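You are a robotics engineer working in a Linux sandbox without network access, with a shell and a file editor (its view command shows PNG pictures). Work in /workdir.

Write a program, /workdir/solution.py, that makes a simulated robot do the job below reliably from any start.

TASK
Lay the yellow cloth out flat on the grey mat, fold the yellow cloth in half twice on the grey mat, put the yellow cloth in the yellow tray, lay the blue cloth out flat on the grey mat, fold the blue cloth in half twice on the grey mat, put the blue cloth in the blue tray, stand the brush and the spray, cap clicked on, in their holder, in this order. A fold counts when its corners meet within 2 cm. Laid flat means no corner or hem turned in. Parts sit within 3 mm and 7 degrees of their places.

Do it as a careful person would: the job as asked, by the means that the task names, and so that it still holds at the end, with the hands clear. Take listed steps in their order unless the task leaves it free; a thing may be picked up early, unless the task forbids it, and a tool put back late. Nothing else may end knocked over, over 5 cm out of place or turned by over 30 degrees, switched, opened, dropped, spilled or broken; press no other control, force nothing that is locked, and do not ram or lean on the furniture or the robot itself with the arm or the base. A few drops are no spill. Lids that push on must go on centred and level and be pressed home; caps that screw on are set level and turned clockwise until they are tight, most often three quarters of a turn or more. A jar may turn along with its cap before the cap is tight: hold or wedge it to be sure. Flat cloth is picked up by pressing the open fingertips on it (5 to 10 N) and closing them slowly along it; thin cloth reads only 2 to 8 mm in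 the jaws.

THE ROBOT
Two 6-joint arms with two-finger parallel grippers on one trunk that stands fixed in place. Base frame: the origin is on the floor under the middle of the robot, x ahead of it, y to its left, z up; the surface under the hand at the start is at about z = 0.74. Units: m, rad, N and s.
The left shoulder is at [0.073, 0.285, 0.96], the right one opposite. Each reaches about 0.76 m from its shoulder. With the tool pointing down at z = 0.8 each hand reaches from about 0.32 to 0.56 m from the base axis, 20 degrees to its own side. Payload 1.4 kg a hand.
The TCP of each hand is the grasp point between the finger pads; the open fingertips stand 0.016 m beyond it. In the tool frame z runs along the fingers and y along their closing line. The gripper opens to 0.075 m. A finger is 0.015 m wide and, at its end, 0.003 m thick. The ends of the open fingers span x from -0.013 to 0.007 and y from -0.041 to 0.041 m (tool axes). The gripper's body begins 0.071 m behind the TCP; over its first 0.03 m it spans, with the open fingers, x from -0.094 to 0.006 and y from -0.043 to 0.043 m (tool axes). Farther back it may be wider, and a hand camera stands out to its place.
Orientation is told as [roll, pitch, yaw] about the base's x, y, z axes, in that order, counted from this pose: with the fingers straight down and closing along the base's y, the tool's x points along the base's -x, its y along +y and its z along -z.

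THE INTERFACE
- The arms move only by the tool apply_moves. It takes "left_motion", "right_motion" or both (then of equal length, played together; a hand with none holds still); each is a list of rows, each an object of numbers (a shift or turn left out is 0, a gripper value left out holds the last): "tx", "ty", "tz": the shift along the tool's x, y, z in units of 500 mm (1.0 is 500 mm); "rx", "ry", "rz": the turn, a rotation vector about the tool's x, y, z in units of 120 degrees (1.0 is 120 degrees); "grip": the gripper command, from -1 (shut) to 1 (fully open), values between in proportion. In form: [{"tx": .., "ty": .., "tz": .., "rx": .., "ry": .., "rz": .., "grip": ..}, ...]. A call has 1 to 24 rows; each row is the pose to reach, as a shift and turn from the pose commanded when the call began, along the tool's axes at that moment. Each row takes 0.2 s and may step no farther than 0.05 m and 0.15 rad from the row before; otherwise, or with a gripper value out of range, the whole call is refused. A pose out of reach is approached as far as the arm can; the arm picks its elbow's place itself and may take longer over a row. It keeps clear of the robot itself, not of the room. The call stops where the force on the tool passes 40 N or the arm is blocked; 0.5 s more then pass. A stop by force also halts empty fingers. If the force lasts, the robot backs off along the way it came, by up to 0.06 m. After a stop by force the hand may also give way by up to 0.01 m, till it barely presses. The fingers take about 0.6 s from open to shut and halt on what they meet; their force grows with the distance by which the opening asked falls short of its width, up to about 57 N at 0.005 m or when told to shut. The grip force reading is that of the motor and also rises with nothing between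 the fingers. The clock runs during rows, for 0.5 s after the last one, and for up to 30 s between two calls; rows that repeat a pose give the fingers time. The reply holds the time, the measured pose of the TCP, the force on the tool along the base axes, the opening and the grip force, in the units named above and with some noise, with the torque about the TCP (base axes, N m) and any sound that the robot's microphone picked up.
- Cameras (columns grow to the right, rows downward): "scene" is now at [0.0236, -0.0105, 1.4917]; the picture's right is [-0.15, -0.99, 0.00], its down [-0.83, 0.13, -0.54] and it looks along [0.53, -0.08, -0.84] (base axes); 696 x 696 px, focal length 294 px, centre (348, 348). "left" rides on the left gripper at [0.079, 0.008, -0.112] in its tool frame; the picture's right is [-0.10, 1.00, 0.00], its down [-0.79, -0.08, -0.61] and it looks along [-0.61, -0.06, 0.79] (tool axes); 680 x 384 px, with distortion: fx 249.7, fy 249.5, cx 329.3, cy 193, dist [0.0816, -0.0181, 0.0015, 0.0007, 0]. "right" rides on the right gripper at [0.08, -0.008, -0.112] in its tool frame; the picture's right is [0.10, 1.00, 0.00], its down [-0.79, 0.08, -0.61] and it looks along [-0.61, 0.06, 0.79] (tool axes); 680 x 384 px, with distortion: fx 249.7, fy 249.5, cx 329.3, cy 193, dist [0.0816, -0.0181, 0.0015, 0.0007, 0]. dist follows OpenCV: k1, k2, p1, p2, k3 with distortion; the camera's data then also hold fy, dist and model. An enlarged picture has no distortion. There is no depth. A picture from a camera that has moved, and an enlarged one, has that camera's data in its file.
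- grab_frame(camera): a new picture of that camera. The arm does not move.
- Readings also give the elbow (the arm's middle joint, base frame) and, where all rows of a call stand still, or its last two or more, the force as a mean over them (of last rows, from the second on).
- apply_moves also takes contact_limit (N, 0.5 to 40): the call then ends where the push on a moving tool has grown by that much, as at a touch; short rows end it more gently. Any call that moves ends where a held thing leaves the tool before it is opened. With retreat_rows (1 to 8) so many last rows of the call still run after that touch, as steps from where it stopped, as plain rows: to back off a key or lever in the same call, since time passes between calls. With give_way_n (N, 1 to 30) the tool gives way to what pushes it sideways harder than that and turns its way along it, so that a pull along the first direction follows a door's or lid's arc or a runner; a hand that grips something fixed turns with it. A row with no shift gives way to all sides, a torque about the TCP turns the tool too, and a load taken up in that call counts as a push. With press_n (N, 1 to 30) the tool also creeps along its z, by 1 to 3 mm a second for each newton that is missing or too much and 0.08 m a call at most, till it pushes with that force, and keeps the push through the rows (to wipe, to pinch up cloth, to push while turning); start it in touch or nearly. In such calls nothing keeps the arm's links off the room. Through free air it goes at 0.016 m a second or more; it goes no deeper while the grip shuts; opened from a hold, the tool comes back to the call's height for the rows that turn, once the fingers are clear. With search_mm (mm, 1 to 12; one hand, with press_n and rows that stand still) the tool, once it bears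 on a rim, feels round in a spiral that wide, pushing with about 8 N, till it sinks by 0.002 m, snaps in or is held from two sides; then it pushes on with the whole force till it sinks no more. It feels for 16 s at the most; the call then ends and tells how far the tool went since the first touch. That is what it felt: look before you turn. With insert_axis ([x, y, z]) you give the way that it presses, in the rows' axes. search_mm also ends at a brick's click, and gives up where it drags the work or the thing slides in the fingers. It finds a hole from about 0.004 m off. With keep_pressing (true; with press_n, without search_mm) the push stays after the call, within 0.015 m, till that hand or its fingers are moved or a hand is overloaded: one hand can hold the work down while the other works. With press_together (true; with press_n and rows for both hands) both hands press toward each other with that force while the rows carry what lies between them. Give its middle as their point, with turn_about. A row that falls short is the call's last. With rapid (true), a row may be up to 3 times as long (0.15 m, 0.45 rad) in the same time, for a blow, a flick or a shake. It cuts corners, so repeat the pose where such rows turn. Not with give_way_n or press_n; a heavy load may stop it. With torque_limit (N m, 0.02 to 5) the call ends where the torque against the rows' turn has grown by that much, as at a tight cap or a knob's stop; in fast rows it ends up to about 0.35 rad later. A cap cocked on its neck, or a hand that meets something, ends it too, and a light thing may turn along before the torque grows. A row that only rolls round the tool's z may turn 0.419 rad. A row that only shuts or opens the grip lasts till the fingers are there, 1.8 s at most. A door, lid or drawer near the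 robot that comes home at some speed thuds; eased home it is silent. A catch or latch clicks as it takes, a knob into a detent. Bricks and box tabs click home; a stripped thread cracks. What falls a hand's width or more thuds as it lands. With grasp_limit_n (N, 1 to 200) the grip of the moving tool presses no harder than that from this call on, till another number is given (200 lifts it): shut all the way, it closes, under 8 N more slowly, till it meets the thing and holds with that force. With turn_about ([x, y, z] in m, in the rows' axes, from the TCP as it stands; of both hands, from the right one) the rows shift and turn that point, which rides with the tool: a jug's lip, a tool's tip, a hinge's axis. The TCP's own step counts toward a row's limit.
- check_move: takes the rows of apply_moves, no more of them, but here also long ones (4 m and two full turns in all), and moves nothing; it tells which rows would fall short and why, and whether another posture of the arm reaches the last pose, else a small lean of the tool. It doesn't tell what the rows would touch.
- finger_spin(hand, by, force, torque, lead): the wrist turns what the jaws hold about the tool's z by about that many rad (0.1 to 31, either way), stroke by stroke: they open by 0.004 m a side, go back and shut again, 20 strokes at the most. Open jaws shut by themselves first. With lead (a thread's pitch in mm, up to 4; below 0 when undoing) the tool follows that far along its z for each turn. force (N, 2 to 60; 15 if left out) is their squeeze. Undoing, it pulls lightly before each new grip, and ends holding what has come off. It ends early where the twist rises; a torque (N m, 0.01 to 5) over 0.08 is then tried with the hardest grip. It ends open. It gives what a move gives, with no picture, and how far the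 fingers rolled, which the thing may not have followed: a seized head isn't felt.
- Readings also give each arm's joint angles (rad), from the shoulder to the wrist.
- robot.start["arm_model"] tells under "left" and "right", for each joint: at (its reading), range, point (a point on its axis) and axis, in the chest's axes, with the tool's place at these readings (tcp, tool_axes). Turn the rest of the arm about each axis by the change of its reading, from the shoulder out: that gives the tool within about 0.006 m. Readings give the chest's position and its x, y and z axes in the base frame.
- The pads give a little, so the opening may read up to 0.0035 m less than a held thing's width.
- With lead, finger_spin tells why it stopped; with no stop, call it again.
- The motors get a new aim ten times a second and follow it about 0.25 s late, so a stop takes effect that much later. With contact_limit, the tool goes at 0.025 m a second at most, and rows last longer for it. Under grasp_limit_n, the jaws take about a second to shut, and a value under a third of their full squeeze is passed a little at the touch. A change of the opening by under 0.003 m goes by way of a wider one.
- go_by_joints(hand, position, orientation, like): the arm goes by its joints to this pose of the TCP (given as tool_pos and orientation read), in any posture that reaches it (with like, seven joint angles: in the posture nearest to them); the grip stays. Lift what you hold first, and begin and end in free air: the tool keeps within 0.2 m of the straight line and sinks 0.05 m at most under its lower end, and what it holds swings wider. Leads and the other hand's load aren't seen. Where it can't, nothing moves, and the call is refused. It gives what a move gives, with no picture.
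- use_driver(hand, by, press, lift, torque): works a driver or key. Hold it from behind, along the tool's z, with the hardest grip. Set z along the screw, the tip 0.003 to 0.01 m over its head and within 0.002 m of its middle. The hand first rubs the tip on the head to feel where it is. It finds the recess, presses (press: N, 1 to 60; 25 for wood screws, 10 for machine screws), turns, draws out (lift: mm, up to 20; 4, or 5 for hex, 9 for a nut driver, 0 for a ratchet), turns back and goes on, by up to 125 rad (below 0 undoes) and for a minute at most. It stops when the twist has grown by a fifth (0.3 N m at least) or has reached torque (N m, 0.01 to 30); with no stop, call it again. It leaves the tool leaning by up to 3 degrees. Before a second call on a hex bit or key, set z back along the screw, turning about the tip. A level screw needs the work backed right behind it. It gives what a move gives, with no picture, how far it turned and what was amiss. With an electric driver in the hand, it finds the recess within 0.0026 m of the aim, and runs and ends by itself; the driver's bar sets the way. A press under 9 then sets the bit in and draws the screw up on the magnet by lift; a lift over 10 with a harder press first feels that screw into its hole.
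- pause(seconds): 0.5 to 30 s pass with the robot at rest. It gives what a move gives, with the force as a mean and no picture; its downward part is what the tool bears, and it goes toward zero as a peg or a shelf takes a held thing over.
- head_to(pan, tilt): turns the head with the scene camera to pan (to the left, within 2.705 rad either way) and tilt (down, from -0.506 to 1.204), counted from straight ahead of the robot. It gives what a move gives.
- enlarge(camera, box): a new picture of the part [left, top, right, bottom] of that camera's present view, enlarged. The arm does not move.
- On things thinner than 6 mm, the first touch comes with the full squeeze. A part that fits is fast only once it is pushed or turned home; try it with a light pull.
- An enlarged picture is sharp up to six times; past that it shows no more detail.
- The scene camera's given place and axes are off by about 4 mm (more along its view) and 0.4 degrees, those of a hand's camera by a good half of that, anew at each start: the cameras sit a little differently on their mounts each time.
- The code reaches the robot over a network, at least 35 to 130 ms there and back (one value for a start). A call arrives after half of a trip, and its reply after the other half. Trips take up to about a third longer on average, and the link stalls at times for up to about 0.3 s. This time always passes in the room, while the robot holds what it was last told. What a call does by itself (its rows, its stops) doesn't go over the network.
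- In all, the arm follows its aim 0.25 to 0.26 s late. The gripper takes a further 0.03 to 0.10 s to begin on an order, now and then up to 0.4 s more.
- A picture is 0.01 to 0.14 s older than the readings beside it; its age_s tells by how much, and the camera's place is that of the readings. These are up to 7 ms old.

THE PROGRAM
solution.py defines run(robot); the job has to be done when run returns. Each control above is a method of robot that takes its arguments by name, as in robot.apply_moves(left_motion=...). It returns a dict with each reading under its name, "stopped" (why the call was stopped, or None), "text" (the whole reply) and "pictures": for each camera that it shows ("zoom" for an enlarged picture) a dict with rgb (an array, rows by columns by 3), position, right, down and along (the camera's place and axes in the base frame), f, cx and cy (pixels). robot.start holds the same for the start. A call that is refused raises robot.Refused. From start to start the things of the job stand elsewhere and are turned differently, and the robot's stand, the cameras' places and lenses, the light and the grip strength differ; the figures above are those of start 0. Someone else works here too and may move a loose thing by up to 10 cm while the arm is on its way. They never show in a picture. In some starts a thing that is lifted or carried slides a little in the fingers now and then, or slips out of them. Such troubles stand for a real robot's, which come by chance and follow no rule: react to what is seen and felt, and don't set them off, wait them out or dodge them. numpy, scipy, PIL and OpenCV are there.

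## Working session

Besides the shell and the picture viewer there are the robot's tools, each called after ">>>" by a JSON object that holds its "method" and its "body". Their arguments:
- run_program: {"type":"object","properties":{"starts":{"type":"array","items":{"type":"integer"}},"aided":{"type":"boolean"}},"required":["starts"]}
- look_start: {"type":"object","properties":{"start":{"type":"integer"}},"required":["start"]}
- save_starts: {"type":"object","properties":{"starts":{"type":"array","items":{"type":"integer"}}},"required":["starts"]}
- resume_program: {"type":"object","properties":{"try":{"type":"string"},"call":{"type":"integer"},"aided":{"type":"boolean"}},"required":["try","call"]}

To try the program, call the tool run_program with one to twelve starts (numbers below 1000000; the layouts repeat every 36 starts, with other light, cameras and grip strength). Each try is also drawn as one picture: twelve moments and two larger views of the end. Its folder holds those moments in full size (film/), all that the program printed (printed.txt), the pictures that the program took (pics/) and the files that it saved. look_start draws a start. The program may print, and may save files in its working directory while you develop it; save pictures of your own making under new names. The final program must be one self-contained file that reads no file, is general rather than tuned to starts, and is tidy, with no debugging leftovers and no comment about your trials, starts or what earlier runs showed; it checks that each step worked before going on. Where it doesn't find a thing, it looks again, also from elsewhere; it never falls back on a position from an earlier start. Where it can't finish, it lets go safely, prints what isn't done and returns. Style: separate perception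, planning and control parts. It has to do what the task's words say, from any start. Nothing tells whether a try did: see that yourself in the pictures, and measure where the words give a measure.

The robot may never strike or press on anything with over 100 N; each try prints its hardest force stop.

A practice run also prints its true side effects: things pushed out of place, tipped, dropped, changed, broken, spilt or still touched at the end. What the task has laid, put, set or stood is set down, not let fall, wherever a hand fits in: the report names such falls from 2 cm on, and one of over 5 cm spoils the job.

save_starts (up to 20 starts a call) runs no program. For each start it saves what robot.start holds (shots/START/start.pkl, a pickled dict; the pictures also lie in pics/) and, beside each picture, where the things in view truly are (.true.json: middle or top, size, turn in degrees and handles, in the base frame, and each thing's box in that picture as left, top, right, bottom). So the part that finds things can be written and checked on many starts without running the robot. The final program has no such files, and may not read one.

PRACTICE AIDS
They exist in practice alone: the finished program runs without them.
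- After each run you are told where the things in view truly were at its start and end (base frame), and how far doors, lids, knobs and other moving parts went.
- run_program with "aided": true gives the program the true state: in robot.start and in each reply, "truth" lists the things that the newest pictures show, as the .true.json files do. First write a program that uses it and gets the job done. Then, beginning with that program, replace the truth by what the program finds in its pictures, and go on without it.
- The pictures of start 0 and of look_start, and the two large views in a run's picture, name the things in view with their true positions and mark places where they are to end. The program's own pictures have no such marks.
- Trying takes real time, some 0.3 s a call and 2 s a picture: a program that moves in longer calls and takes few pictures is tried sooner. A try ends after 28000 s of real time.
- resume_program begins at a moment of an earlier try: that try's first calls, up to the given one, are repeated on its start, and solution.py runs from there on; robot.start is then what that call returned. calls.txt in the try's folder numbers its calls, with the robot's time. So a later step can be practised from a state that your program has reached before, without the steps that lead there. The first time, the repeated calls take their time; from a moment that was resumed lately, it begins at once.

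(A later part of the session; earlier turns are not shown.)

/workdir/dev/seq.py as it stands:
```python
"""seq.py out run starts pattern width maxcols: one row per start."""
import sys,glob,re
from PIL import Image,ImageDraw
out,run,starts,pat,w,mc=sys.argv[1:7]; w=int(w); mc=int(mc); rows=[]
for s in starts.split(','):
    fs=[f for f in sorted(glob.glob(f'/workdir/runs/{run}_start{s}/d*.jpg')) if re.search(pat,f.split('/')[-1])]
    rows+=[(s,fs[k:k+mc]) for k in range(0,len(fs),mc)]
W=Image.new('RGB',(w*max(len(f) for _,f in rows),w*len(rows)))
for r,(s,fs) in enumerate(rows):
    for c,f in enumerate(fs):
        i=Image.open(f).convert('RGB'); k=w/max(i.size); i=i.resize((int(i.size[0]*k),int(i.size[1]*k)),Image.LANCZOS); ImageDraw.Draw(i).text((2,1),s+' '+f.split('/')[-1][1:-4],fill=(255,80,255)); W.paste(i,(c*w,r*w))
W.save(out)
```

View /tmp/a.jpg

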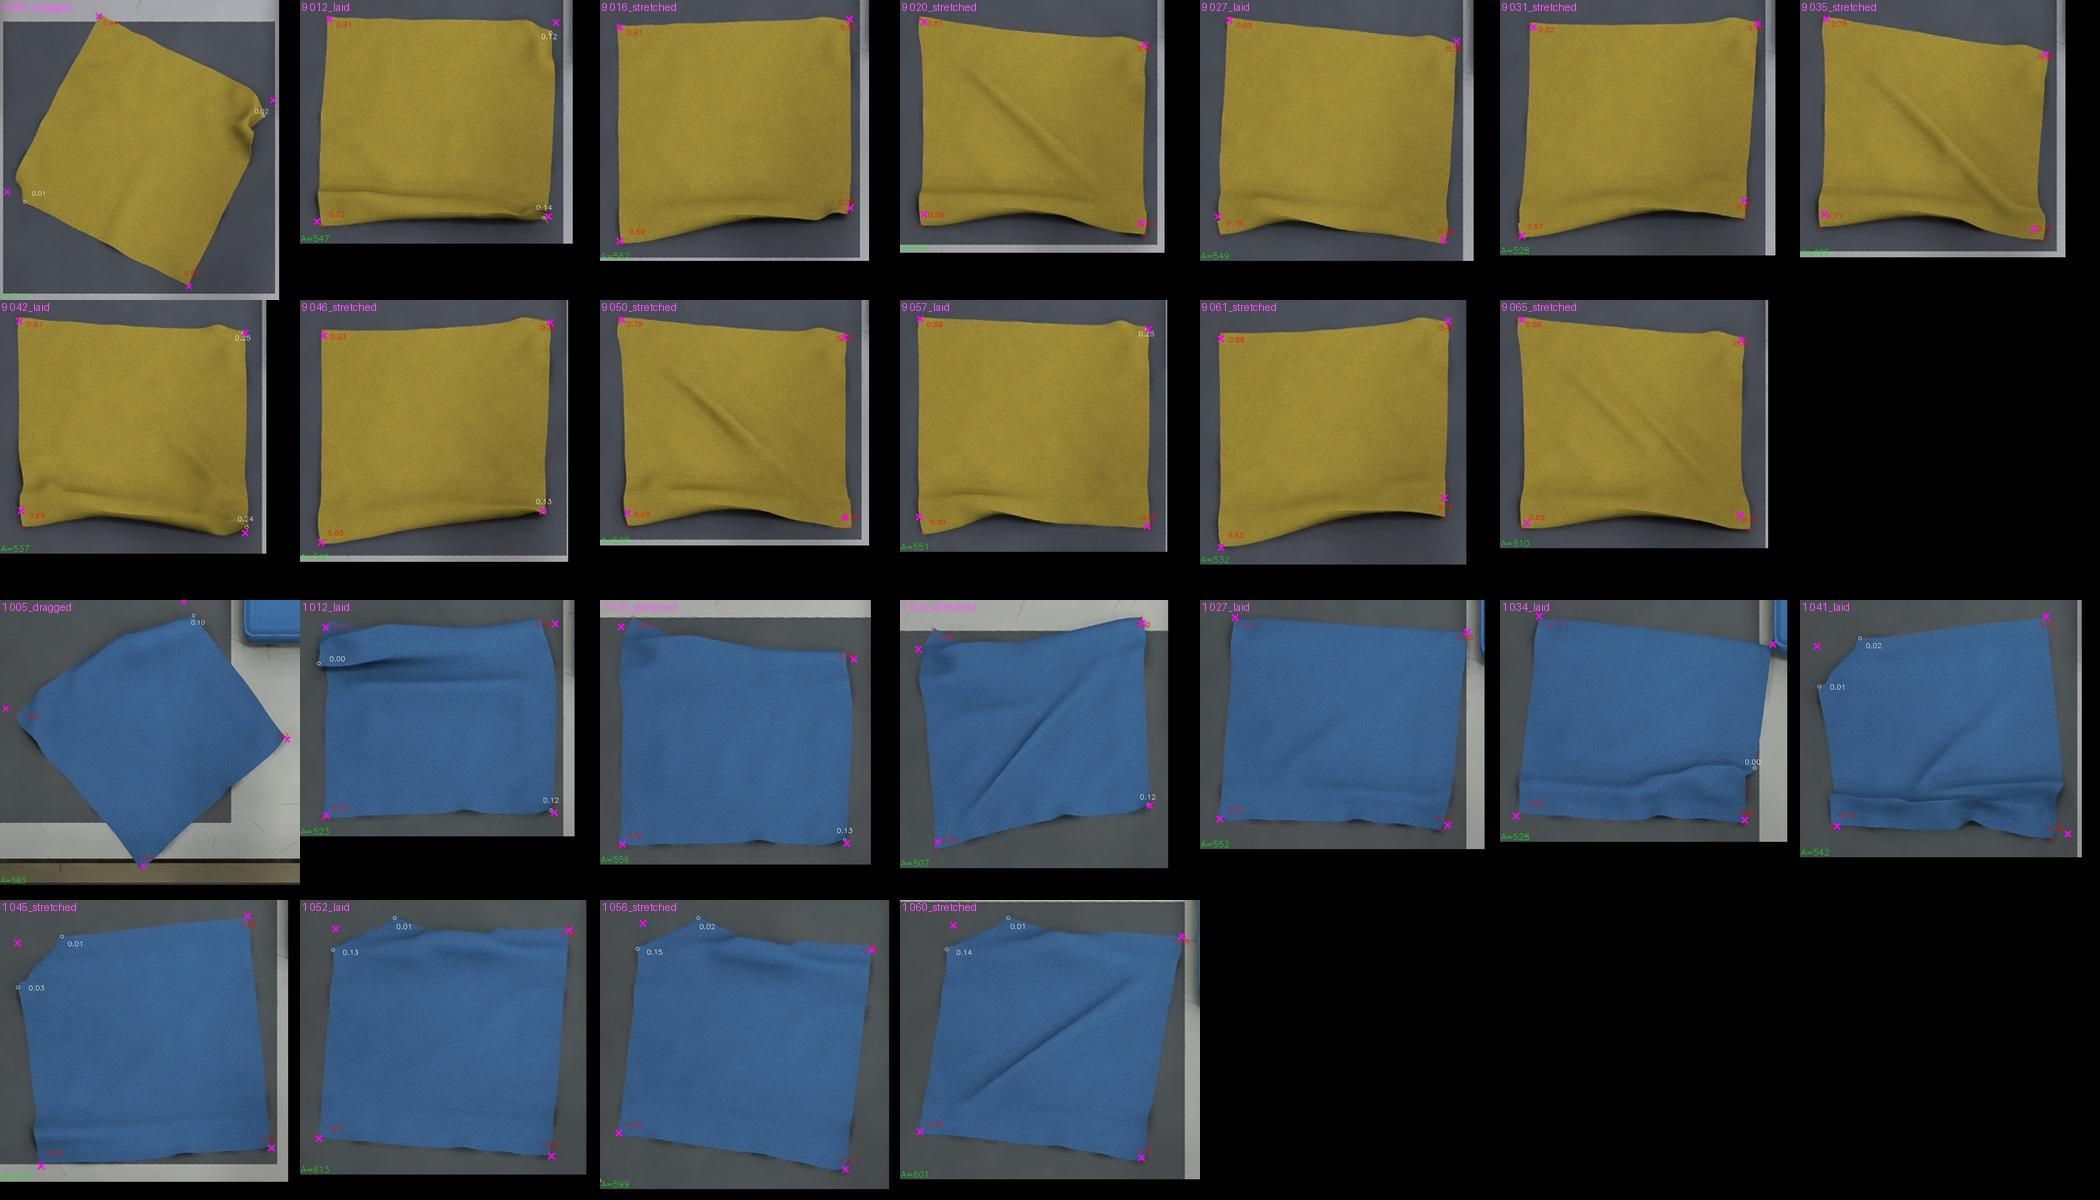

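```bash
cd /workdir && python3 dev/seq.py /tmp/a.jpg 021 9,1,2,6,15 'air' 330 6; python3 dev/seq.py /tmp/b.jpg 021 0,2,6,7,12,15 '_(laid|stretched|dragged|fold1|fold2|trials|tray)\.' 230 9
```

```text
(no output)
```

View /tmp/a.jpg

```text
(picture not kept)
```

View /tmp/b.jpg

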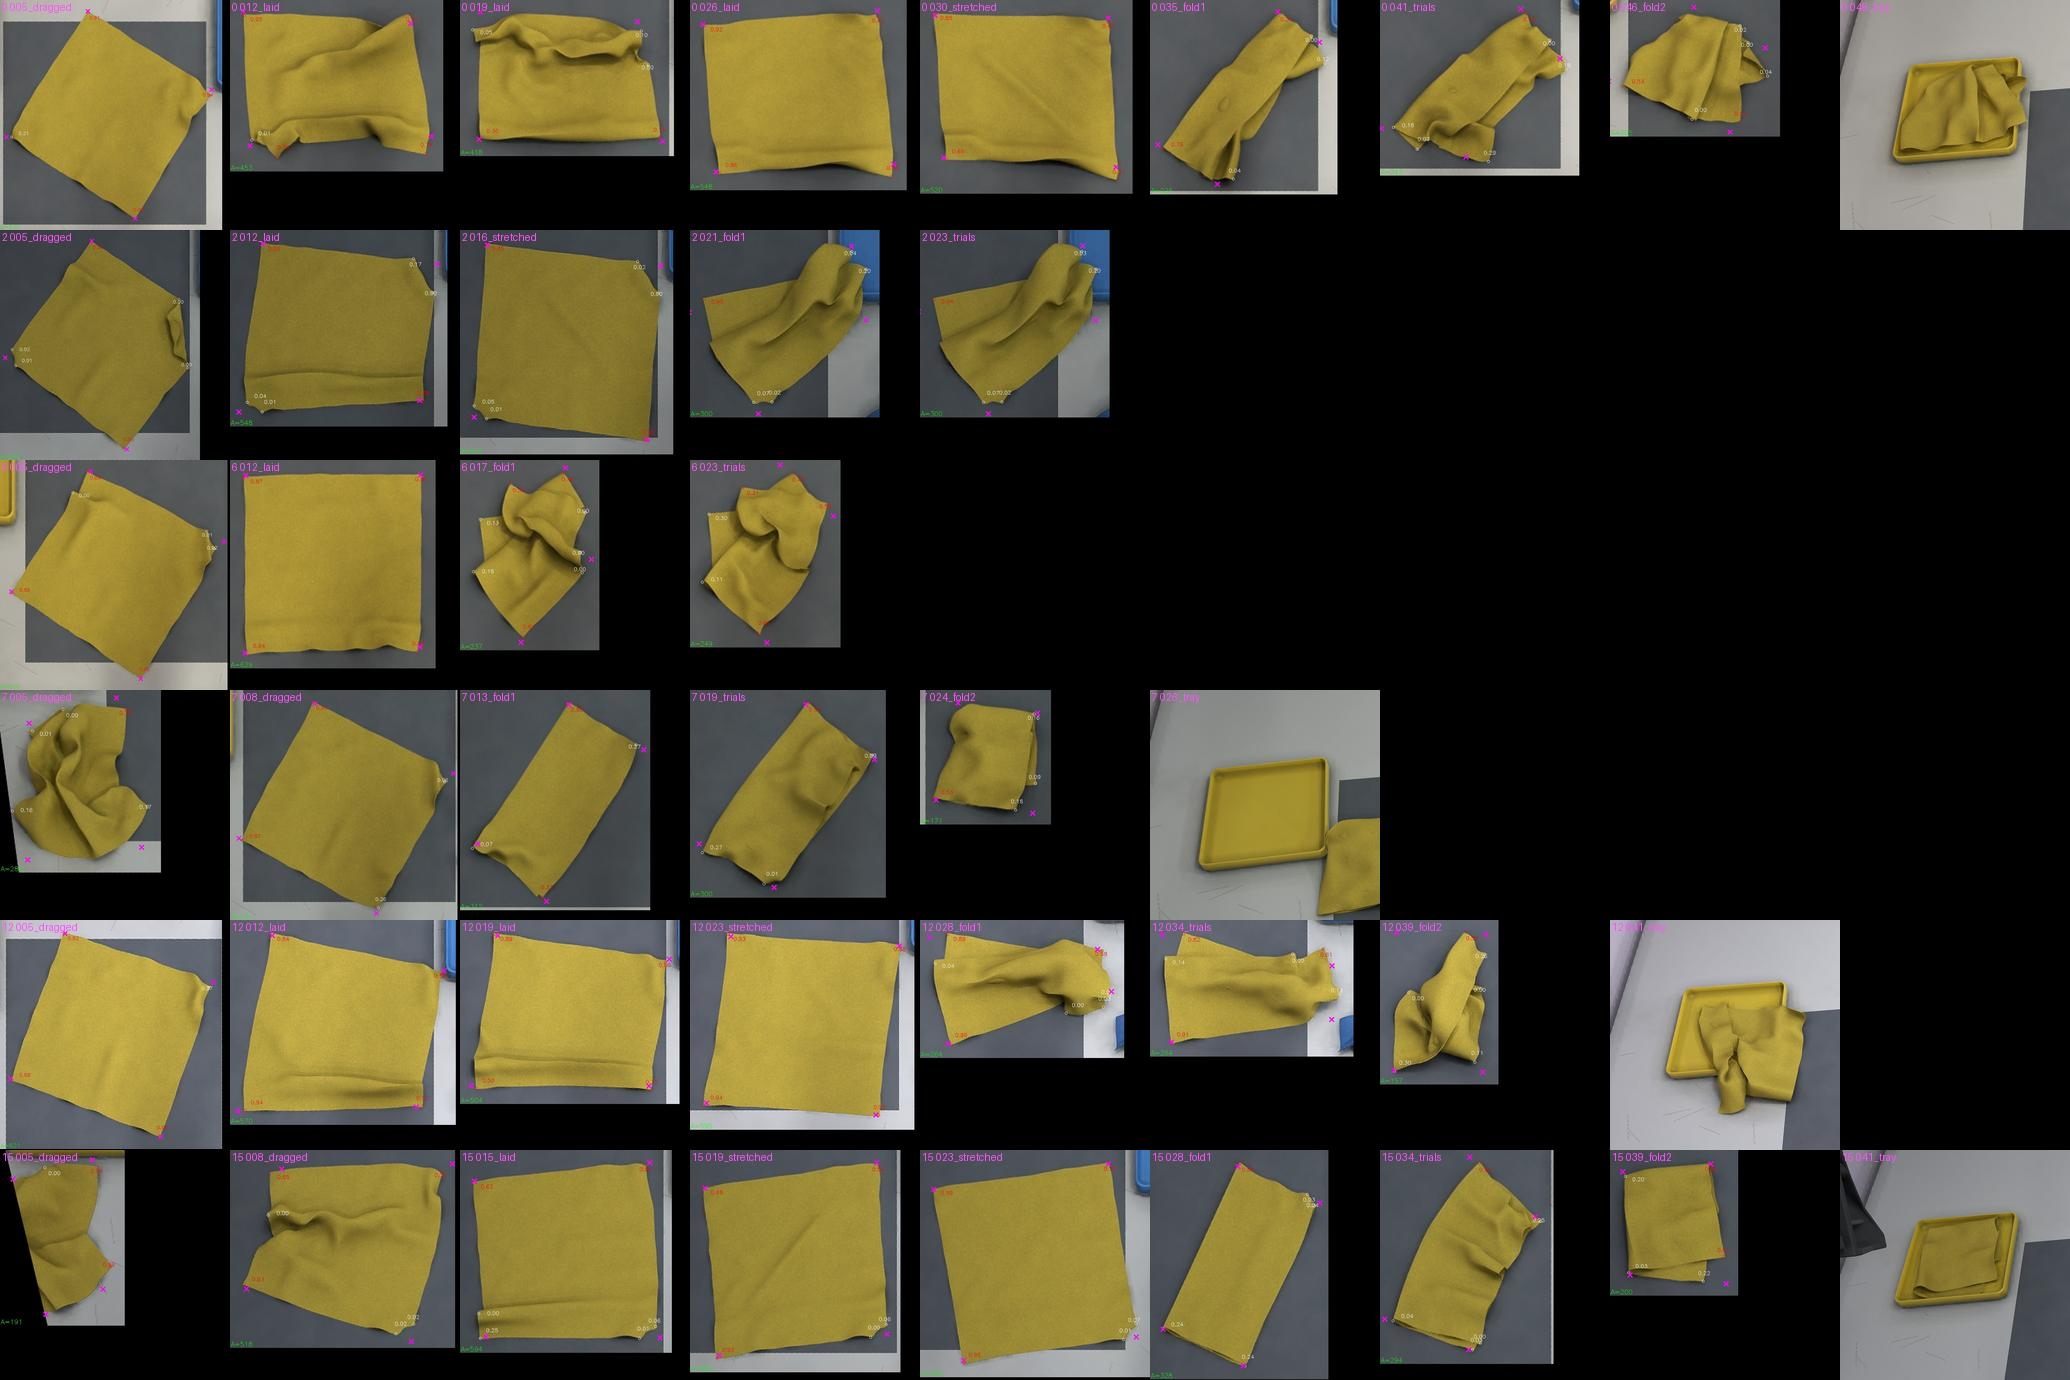

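```bash
cd /workdir && python3 - <<'E'
from PIL import Image
import numpy as np,cv2
L=[('9','d008_air_still',0.78,0.5),('9','d038_air_still',0.78,0.42),('2','d008_air_still',0.8,0.46),('15','d011_air_still',0.88,0.45),('1','d048_air_still',0.12,0.5),('6','d008_air_still',0.78,0.45)]
out=[]
for s,n,x,y in L:
    im=cv2.imread(f'runs/021_start{s}/{n}.jpg'); h,w=im.shape[:2]; r=int(0.12*w); cx,cy=int(x*w),int(y*h); cx=min(max(cx,r),w-r)
    c=cv2.resize(im[cy-r:cy+r,cx-r:cx+r],(330,330),interpolation=cv2.INTER_CUBIC); out.append(np.clip(c.astype(float)*1.7,0,255).astype(np.uint8))
print(im.shape)
top=np.hstack(out)
rows=[top]
for s,ns in (('15',['d029_strip_layers_l','d031_strip_layers_r','d032_strip_layers_r']),):
    pass
cv2.imwrite('/tmp/a.jpg',top)
E
ls runs/021_start15/*.jpg runs/021_start7/*.jpg | xargs -n1 basename | tr '\n' ' '
```

```text
(696, 696, 3)
d002_heap.jpg d003_strip_drag_l.jpg d005_dragged.jpg d006_strip_drag_l.jpg d008_dragged.jpg d009_plan.jpg d010_air.jpg d011_air_still.jpg d012_strip_hang_l.jpg d013_strip_hang_r.jpg d015_laid.jpg d016_strip_stretch_l.jpg d017_strip_stretch_r.jpg d019_stretched.jpg d020_strip_stretch_l.jpg d021_strip_stretch_r.jpg d023_stretched.jpg d024_air.jpg d025_strip_fold1_l.jpg d026_strip_fold1_r.jpg d028_fold1.jpg d029_trial.jpg d030_strip_layers_l.jpg d031_trial.jpg d032_strip_layers_r.jpg d034_trials.jpg d035_air.jpg d036_strip_fold2_l.jpg d037_strip_fold2_r.jpg d039_fold2.jpg d040_strip_stow_l.jpg d041_tray.jpg d002_heap.jpg d003_strip_drag_l.jpg d005_dragged.jpg d006_strip_drag_l.jpg d008_dragged.jpg d009_air.jpg d010_strip_fold1_l.jpg d011_strip_fold1_r.jpg d013_fold1.jpg d014_trial.jpg d015_strip_layers_r.jpg d016_trial.jpg d017_strip_layers_r.jpg d019_trials.jpg d020_air.jpg d021_strip_fold2_l.jpg d022_strip_fold2_r.jpg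 d024_fold2.jpg d025_strip_stow_l.jpg d026_tray.jpg 
```

View /tmp/a.jpg

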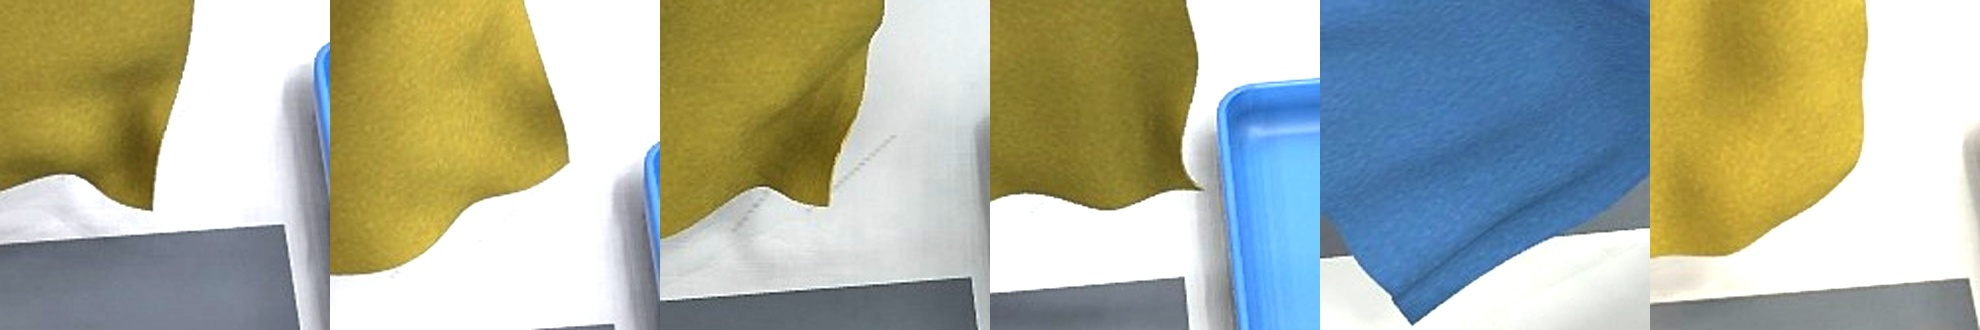

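```bash
cd /workdir && python3 - <<'E'
import cv2,glob,numpy as np
rows=[]
for s in (15,7):
    tr=sorted(glob.glob(f'runs/021_start{s}/d*_trial.jpg')); st=sorted(glob.glob(f'runs/021_start{s}/d*_strip_layers*.jpg'))
    r=[]
    for a,b in zip(tr,st): r+=[cv2.imread(b),cv2.resize(cv2.imread(a),(226,226),interpolation=cv2.INTER_AREA)]
    rows.append(np.hstack(r))
    for b in sorted(glob.glob(f'runs/021_start{s}/d*_strip_fold2*.jpg')): rows.append(cv2.imread(b))
w=max(r.shape[1] for r in rows); cv2.imwrite('/tmp/a.jpg',np.vstack([np.pad(r,((0,0),(0,w-r.shape[1]),(0,0))) for r in rows]))
E
grep -A12 "carry fold2" runs/021_start15/log.txt runs/021_start7/log.txt -h | cut -c1-260
```

```text
carry fold2 0.022 0.027 4 {'left': ([0.492, 0.159], -121, 0.5), 'right': ([0.436, 0.067], 59, 0.5)}
 landed l [0.491 0.16 ] z=1.9 tilt=-0.3 w=75.1 g=0 F=[-0.  0. 11.] | r [0.433 0.064] z=0.6 tilt=0.3 w=74.9 g=0 F=[1. 1. 8.] t=228.3 #178 miss [[-0.9, 0.3], [-3.0, -2.8]]
 closed False l [0.498 0.153] z=1.9 tilt=1.4 w=3.9 g=14 F=[6. 1. 9.] | r [0.433 0.067] z=0.8 tilt=0.7 w=2.9 g=7 F=[-4. -2.  9.] t=231.8 #181
 lifted l [0.488 0.16 ] z=106.2 tilt=4.1 w=3.0 g=9 F=[ 1. -0. -2.] | r [0.435 0.065] z=103.2 tilt=0.0 w=1.7 g=50 F=[-2. -4. -2.] t=234.4 #184
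 carried l [0.467 0.272] z=5.5 tilt=-0.2 w=3.0 g=9 F=[-8. -1.  2.] | r [0.465 0.165] z=3.8 tilt=-6.8 w=1.7 g=50 F=[-5. -3.  3.] t=239.6 #188
fold2 area 200 len [139. 173. 127. 148.] cgap [ 3. 33.  2.  9.] hgap [24. 25.  4.  2.] [([0.504, 0.287], np.float32(0.2)), ([0.353, 0.175], np.float32(0.22)), ([0.389, 0.145], np.float32(0.51)), ([0.522, 0.166], np.float32(0.66))] [#200 t=248.4 real=790]
stow True
carry stow 0.022 0.027 4 {'left': ([0.496, 0.276], -41, 0.1)}
 landed l [0.494 0.275] z=2.9 tilt=3.1 w=39.9 g=0 F=[-2.  2. 10.] t=254.1 #204 miss [[-2.0, -0.9]]
 closed False l [0.487 0.268] z=2.0 tilt=4.7 w=6.8 g=34 F=[ 4.  2. 10.] t=257.2 #206
 lifted l [0.55  0.357] z=50.5 tilt=4.3 w=2.2 g=12 F=[5. 0. 0.] t=260.0 #208
 carried l [0.674 0.479] z=13.1 tilt=28.8 w=2.2 g=12 F=[-14.  -3.   3.] t=263.8 #211
--
carry fold2 0.022 0.027 4 {'left': ([0.488, 0.057], -124, 0.5), 'right': ([0.428, -0.031], 56, 0.5)}
 landed l [0.486 0.059] z=1.5 tilt=-0.3 w=75.2 g=0 F=[-3.  1. 13.] | r [ 0.425 -0.032] z=-0.4 tilt=0.1 w=75.0 g=0 F=[ 1. -1. 16.] t=174.8 #136 miss [[-1.8, 2.6], [-2.3, -0.6]]
   ! 139 apply_moves stopped in row 12 (left hand): the held thing left the tool; the commanded pose is now the measured one []
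 closed True l [0.482 0.055] z=3.9 tilt=-0.4 w=3.2 g=1 F=[ 4. -2.  0.] | r [ 0.429 -0.024] z=2.7 tilt=0.6 w=3.2 g=2 F=[-0.  0.  1.] t=179.6 #140
 lifted l [0.483 0.057] z=103.5 tilt=4.5 w=3.3 g=1 F=[12. -6.  0.] | r [ 0.428 -0.032] z=107.1 tilt=-0.2 w=3.2 g=1 F=[ 2.  2. -3.] t=181.7 #143
 carried l [0.47 0.12] z=5.2 tilt=1.1 w=3.4 g=2 F=[-8.  0.  2.] | r [0.465 0.015] z=4.3 tilt=0.2 w=3.2 g=2 F=[-6. -3.  2.] t=186.7 #147
fold2 area 171 len [144. 115. 143. 140.] cgap [25.  6. 10.  2.] hgap [19.  3.  8. 19.] [([0.405, 0.166], np.float32(0.53)), ([0.389, 0.049], np.float32(0.18)), ([0.427, 0.02], np.float32(0.09)), ([0.526, 0.022], np.float32(0.16))] [#159 t=198.8 real=649]
stow True
carry stow 0.022 0.027 4 {'left': ([0.519, 0.126], -55, 0.1)}
 landed l [0.518 0.126] z=3.7 tilt=3.1 w=40.4 g=0 F=[ 2. -0.  9.] t=205.5 #164 miss [[-0.4, -0.2]]
   ! 166 apply_moves stopped in row 12 (left hand): the held thing left the tool; the commanded pose is now the measured one []
 closed True l [0.51  0.121] z=4.8 tilt=4.1 w=3.7 g=0 F=[ 1. -0.  0.] t=209.3 #167
 lifted l [0.548 0.205] z=41.5 tilt=5.5 w=3.7 g=0 F=[ 2. -1. -1.] t=211.5 #169
```

View /tmp/a.jpg

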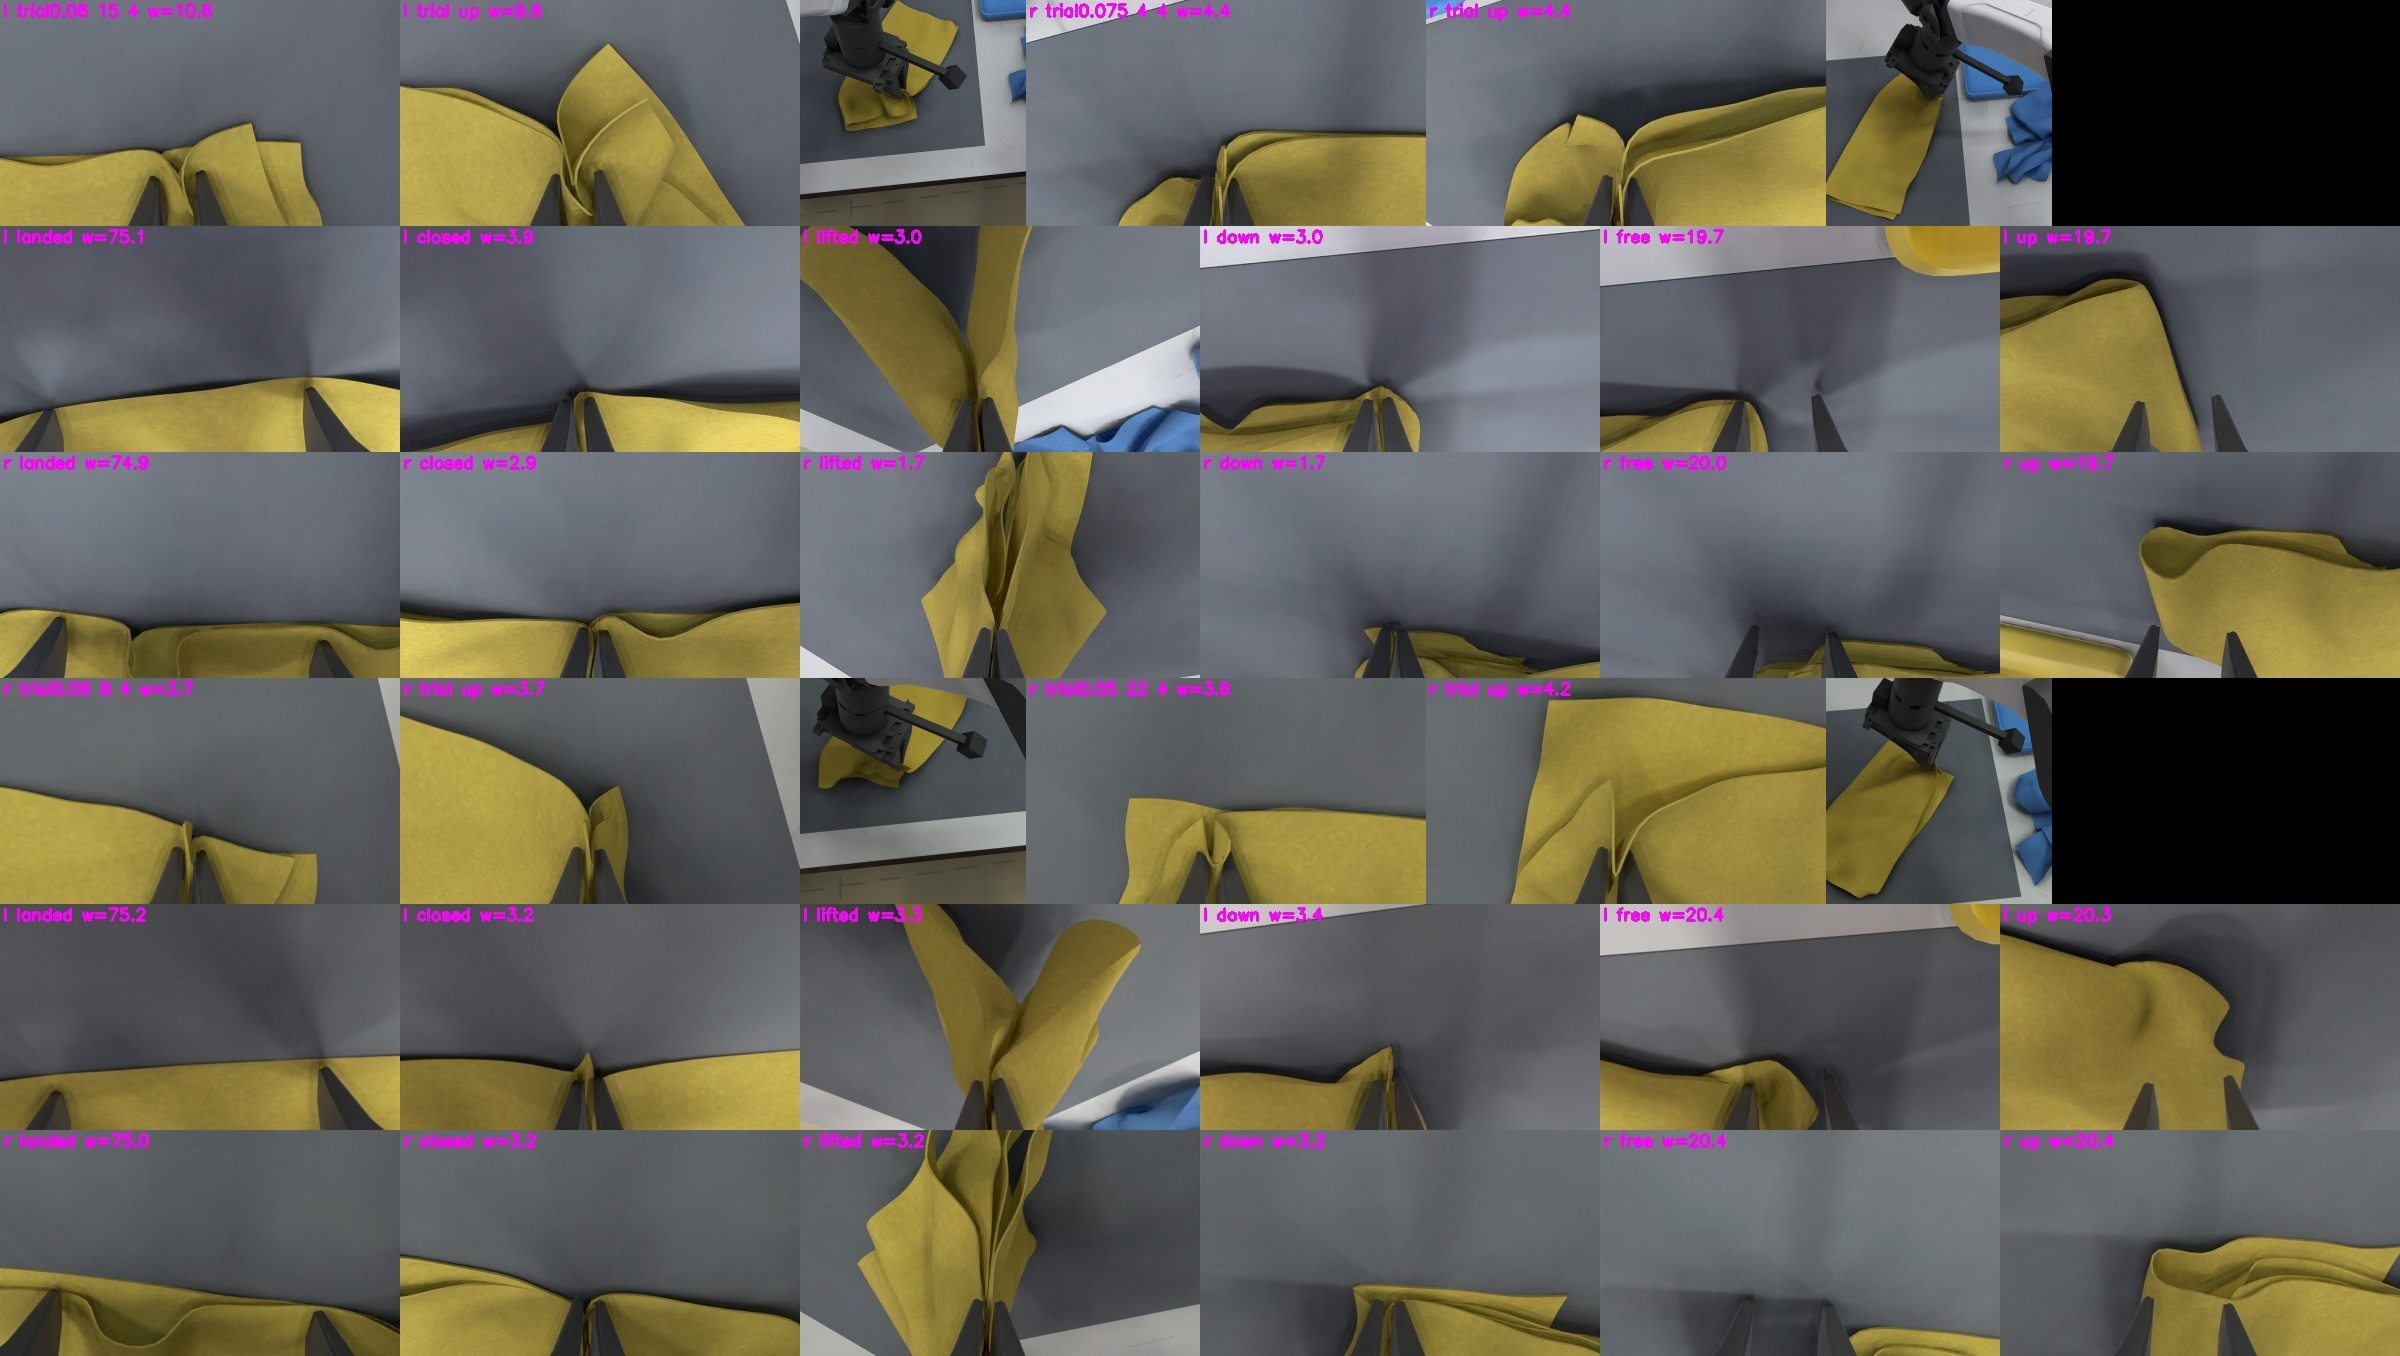

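```bash
cd /workdir && python3 dev/seq.py /tmp/b.jpg 021 24,4,8 '_(heap|laid|stretched|dragged)\.' 230 9; for s in 7 12 15; do grep -B4 -A2 "blocked" runs/021_start$s/log.txt | cut -c1-200 | head -8; done; tail -8 runs/021_start7/log.txt | cut -c1-200; grep -B3 -A3 "forearm" runs/021_start0/log.txt | cut -c1-250
```

```text
 carried l [ 0.435 -0.091] z=56.5 tilt=-12.4 w=1.1 g=0 F=[-11.  10.   0.] t=52.9 #45
 top l [ 0.439 -0.103] z=23.2 tilt=0.2 w=1.1 g=0 F=[-3.  5.  1.] t=54.3 #46
 swept l [ 0.43  -0.086] z=3.3 tilt=-0.4 w=1.2 g=0 F=[ 3. -6. -1.] t=55.7 #48
 pressed l [ 0.43  -0.085] z=2.3 tilt=-0.1 w=1.4 g=0 F=[-2. -2.  6.] t=56.9 #49
   ! 50 apply_moves stopped in row 11 (left hand): the arm was blocked (hand on something outside); the commanded pose is now the measured one []
 spread l [ 0.428 -0.068] z=9.7 tilt=19.1 w=39.4 g=0 F=[ 4. -6.  3.] t=59.9 #50 [[0.443, -0.132]]
RES drag final 0.002 w [1.1]
 carried l [ 0.51  -0.037] z=56.1 tilt=-13.1 w=2.3 g=2 F=[-10.   6.   0.] t=56.1 #47
 top l [ 0.512 -0.052] z=21.8 tilt=0.0 w=2.3 g=3 F=[ 5. -2.  1.] t=58.2 #49
 swept l [ 0.512 -0.04 ] z=4.9 tilt=-0.8 w=2.3 g=2 F=[ 6. -7.  1.] t=59.6 #51
 pressed l [ 0.509 -0.033] z=3.4 tilt=-0.0 w=2.3 g=2 F=[ 2. -2.  4.] t=61.7 #53
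   ! 54 apply_moves stopped in row 11 (left hand): the arm was blocked; the commanded pose is now the measured one []
 spread l [ 0.528 -0.067] z=6.8 tilt=6.1 w=40.3 g=0 F=[-0.  2.  3.] t=65.0 #54 [[0.515, -0.079]]
RES drag final 0.003 w [2.3]
 carried l [0.553 0.056] z=59.1 tilt=-12.3 w=2.0 g=0 F=[-10.   4.   0.] t=50.7 #43
 top l [0.558 0.046] z=22.3 tilt=0.2 w=2.0 g=0 F=[ 4. -2.  0.] t=52.1 #44
 swept l [0.547 0.061] z=3.1 tilt=-0.2 w=2.2 g=1 F=[ 4. -4. -1.] t=53.4 #46
 pressed l [0.547 0.067] z=2.2 tilt=0.2 w=2.0 g=0 F=[-0. -2.  6.] t=54.6 #47
   ! 48 apply_moves stopped in row 11 (left hand): the arm was blocked (hand on something outside); the commanded pose is now the measured one []
 spread l [0.54  0.083] z=10.1 tilt=20.3 w=39.6 g=0 F=[ 3. -2.  2.] t=57.5 #48 [[0.57, 0.019]]
RES drag final 0.002 w [2.0]
--
stow True
carry stow 0.022 0.027 4 {'left': ([0.519, 0.126], -55, 0.1)}
 landed l [0.518 0.126] z=3.7 tilt=3.1 w=40.4 g=0 F=[ 2. -0.  9.] t=205.5 #164 miss [[-0.4, -0.2]]
   ! 166 apply_moves stopped in row 12 (left hand): the held thing left the tool; the commanded pose is now the measured one []
 closed True l [0.51  0.121] z=4.8 tilt=4.1 w=3.7 g=0 F=[ 1. -0.  0.] t=209.3 #167
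 lifted l [0.548 0.205] z=41.5 tilt=5.5 w=3.7 g=0 F=[ 2. -1. -1.] t=211.5 #169
   ! 171 apply_moves stopped in row 11 (left hand): the force on the tool passed its limit at 40 N (the readings are from after the stop); the commanded pose is now the measured one []
 carried l [0.655 0.321] z=9.0 tilt=18.7 w=3.7 g=0 F=[ 5. -1.  4.] t=215.2 #172
carry hang 0.02 0.022 4 {'left': ([0.468, 0.136], -89, 0.1), 'right': ([0.466, -0.087], 112, 0.1)}
 landed l [0.467 0.136] z=0.3 tilt=-0.3 w=43.7 g=0 F=[ 6. -4. 10.] | r [ 0.465 -0.087] z=1.1 tilt=0.0 w=43.5 g=0 F=[6. 4. 9.] t=113.5 #88 miss [[-1.8, 0.1], [-0.6, -0.2]]
 closed False l [0.468 0.136] z=0.3 tilt=-0.1 w=2.5 g=6 F=[-1. -0.  8.] | r [ 0.458 -0.091] z=0.7 tilt=1.6 w=2.4 g=52 F=[-0. -0. 11.] t=115.9 #89
   ! 92 apply_moves right hand out of reach, approached as far as the arm can row 13 (row 13: the arm would meet the other arm; short by 0.014 m and 0.0 rad) ['the left forearm leant on something, up to 8 N']
 hung l [0.286 0.113] z=230.0 tilt=-0.9 w=2.4 g=4 F=[ 8. -1.  2.] | r [ 0.285 -0.104] z=231.5 tilt=1.3 w=2.3 g=51 F=[1. 2. 0.] t=119.3 #92
   ! 94 apply_moves None ['the right forearm leant on something, up to 9 N']
 swung l [0.278 0.11 ] z=232.1 tilt=-1.3 w=2.4 g=5 F=[ 2. -2.  2.] | r [ 0.292 -0.102] z=229.2 tilt=0.6 w=2.3 g=51 F=[3. 3. 1.] t=124.1 #94
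 carried l [0.462 0.1  ] z=55.5 tilt=0.5 w=2.4 g=4 F=[-8.  3.  1.] | r [ 0.478 -0.109] z=56.6 tilt=-1.3 w=2.3 g=51 F=[-10.  -5.   0.] t=126.7 #96
 top l [0.475 0.1  ] z=21.4 tilt=-0.5 w=2.4 g=4 F=[-5.  4. -2.] | r [ 0.484 -0.107] z=18.3 tilt=0.0 w=2.3 g=51 F=[-2. -0.  0.] t=129.5 #99
```

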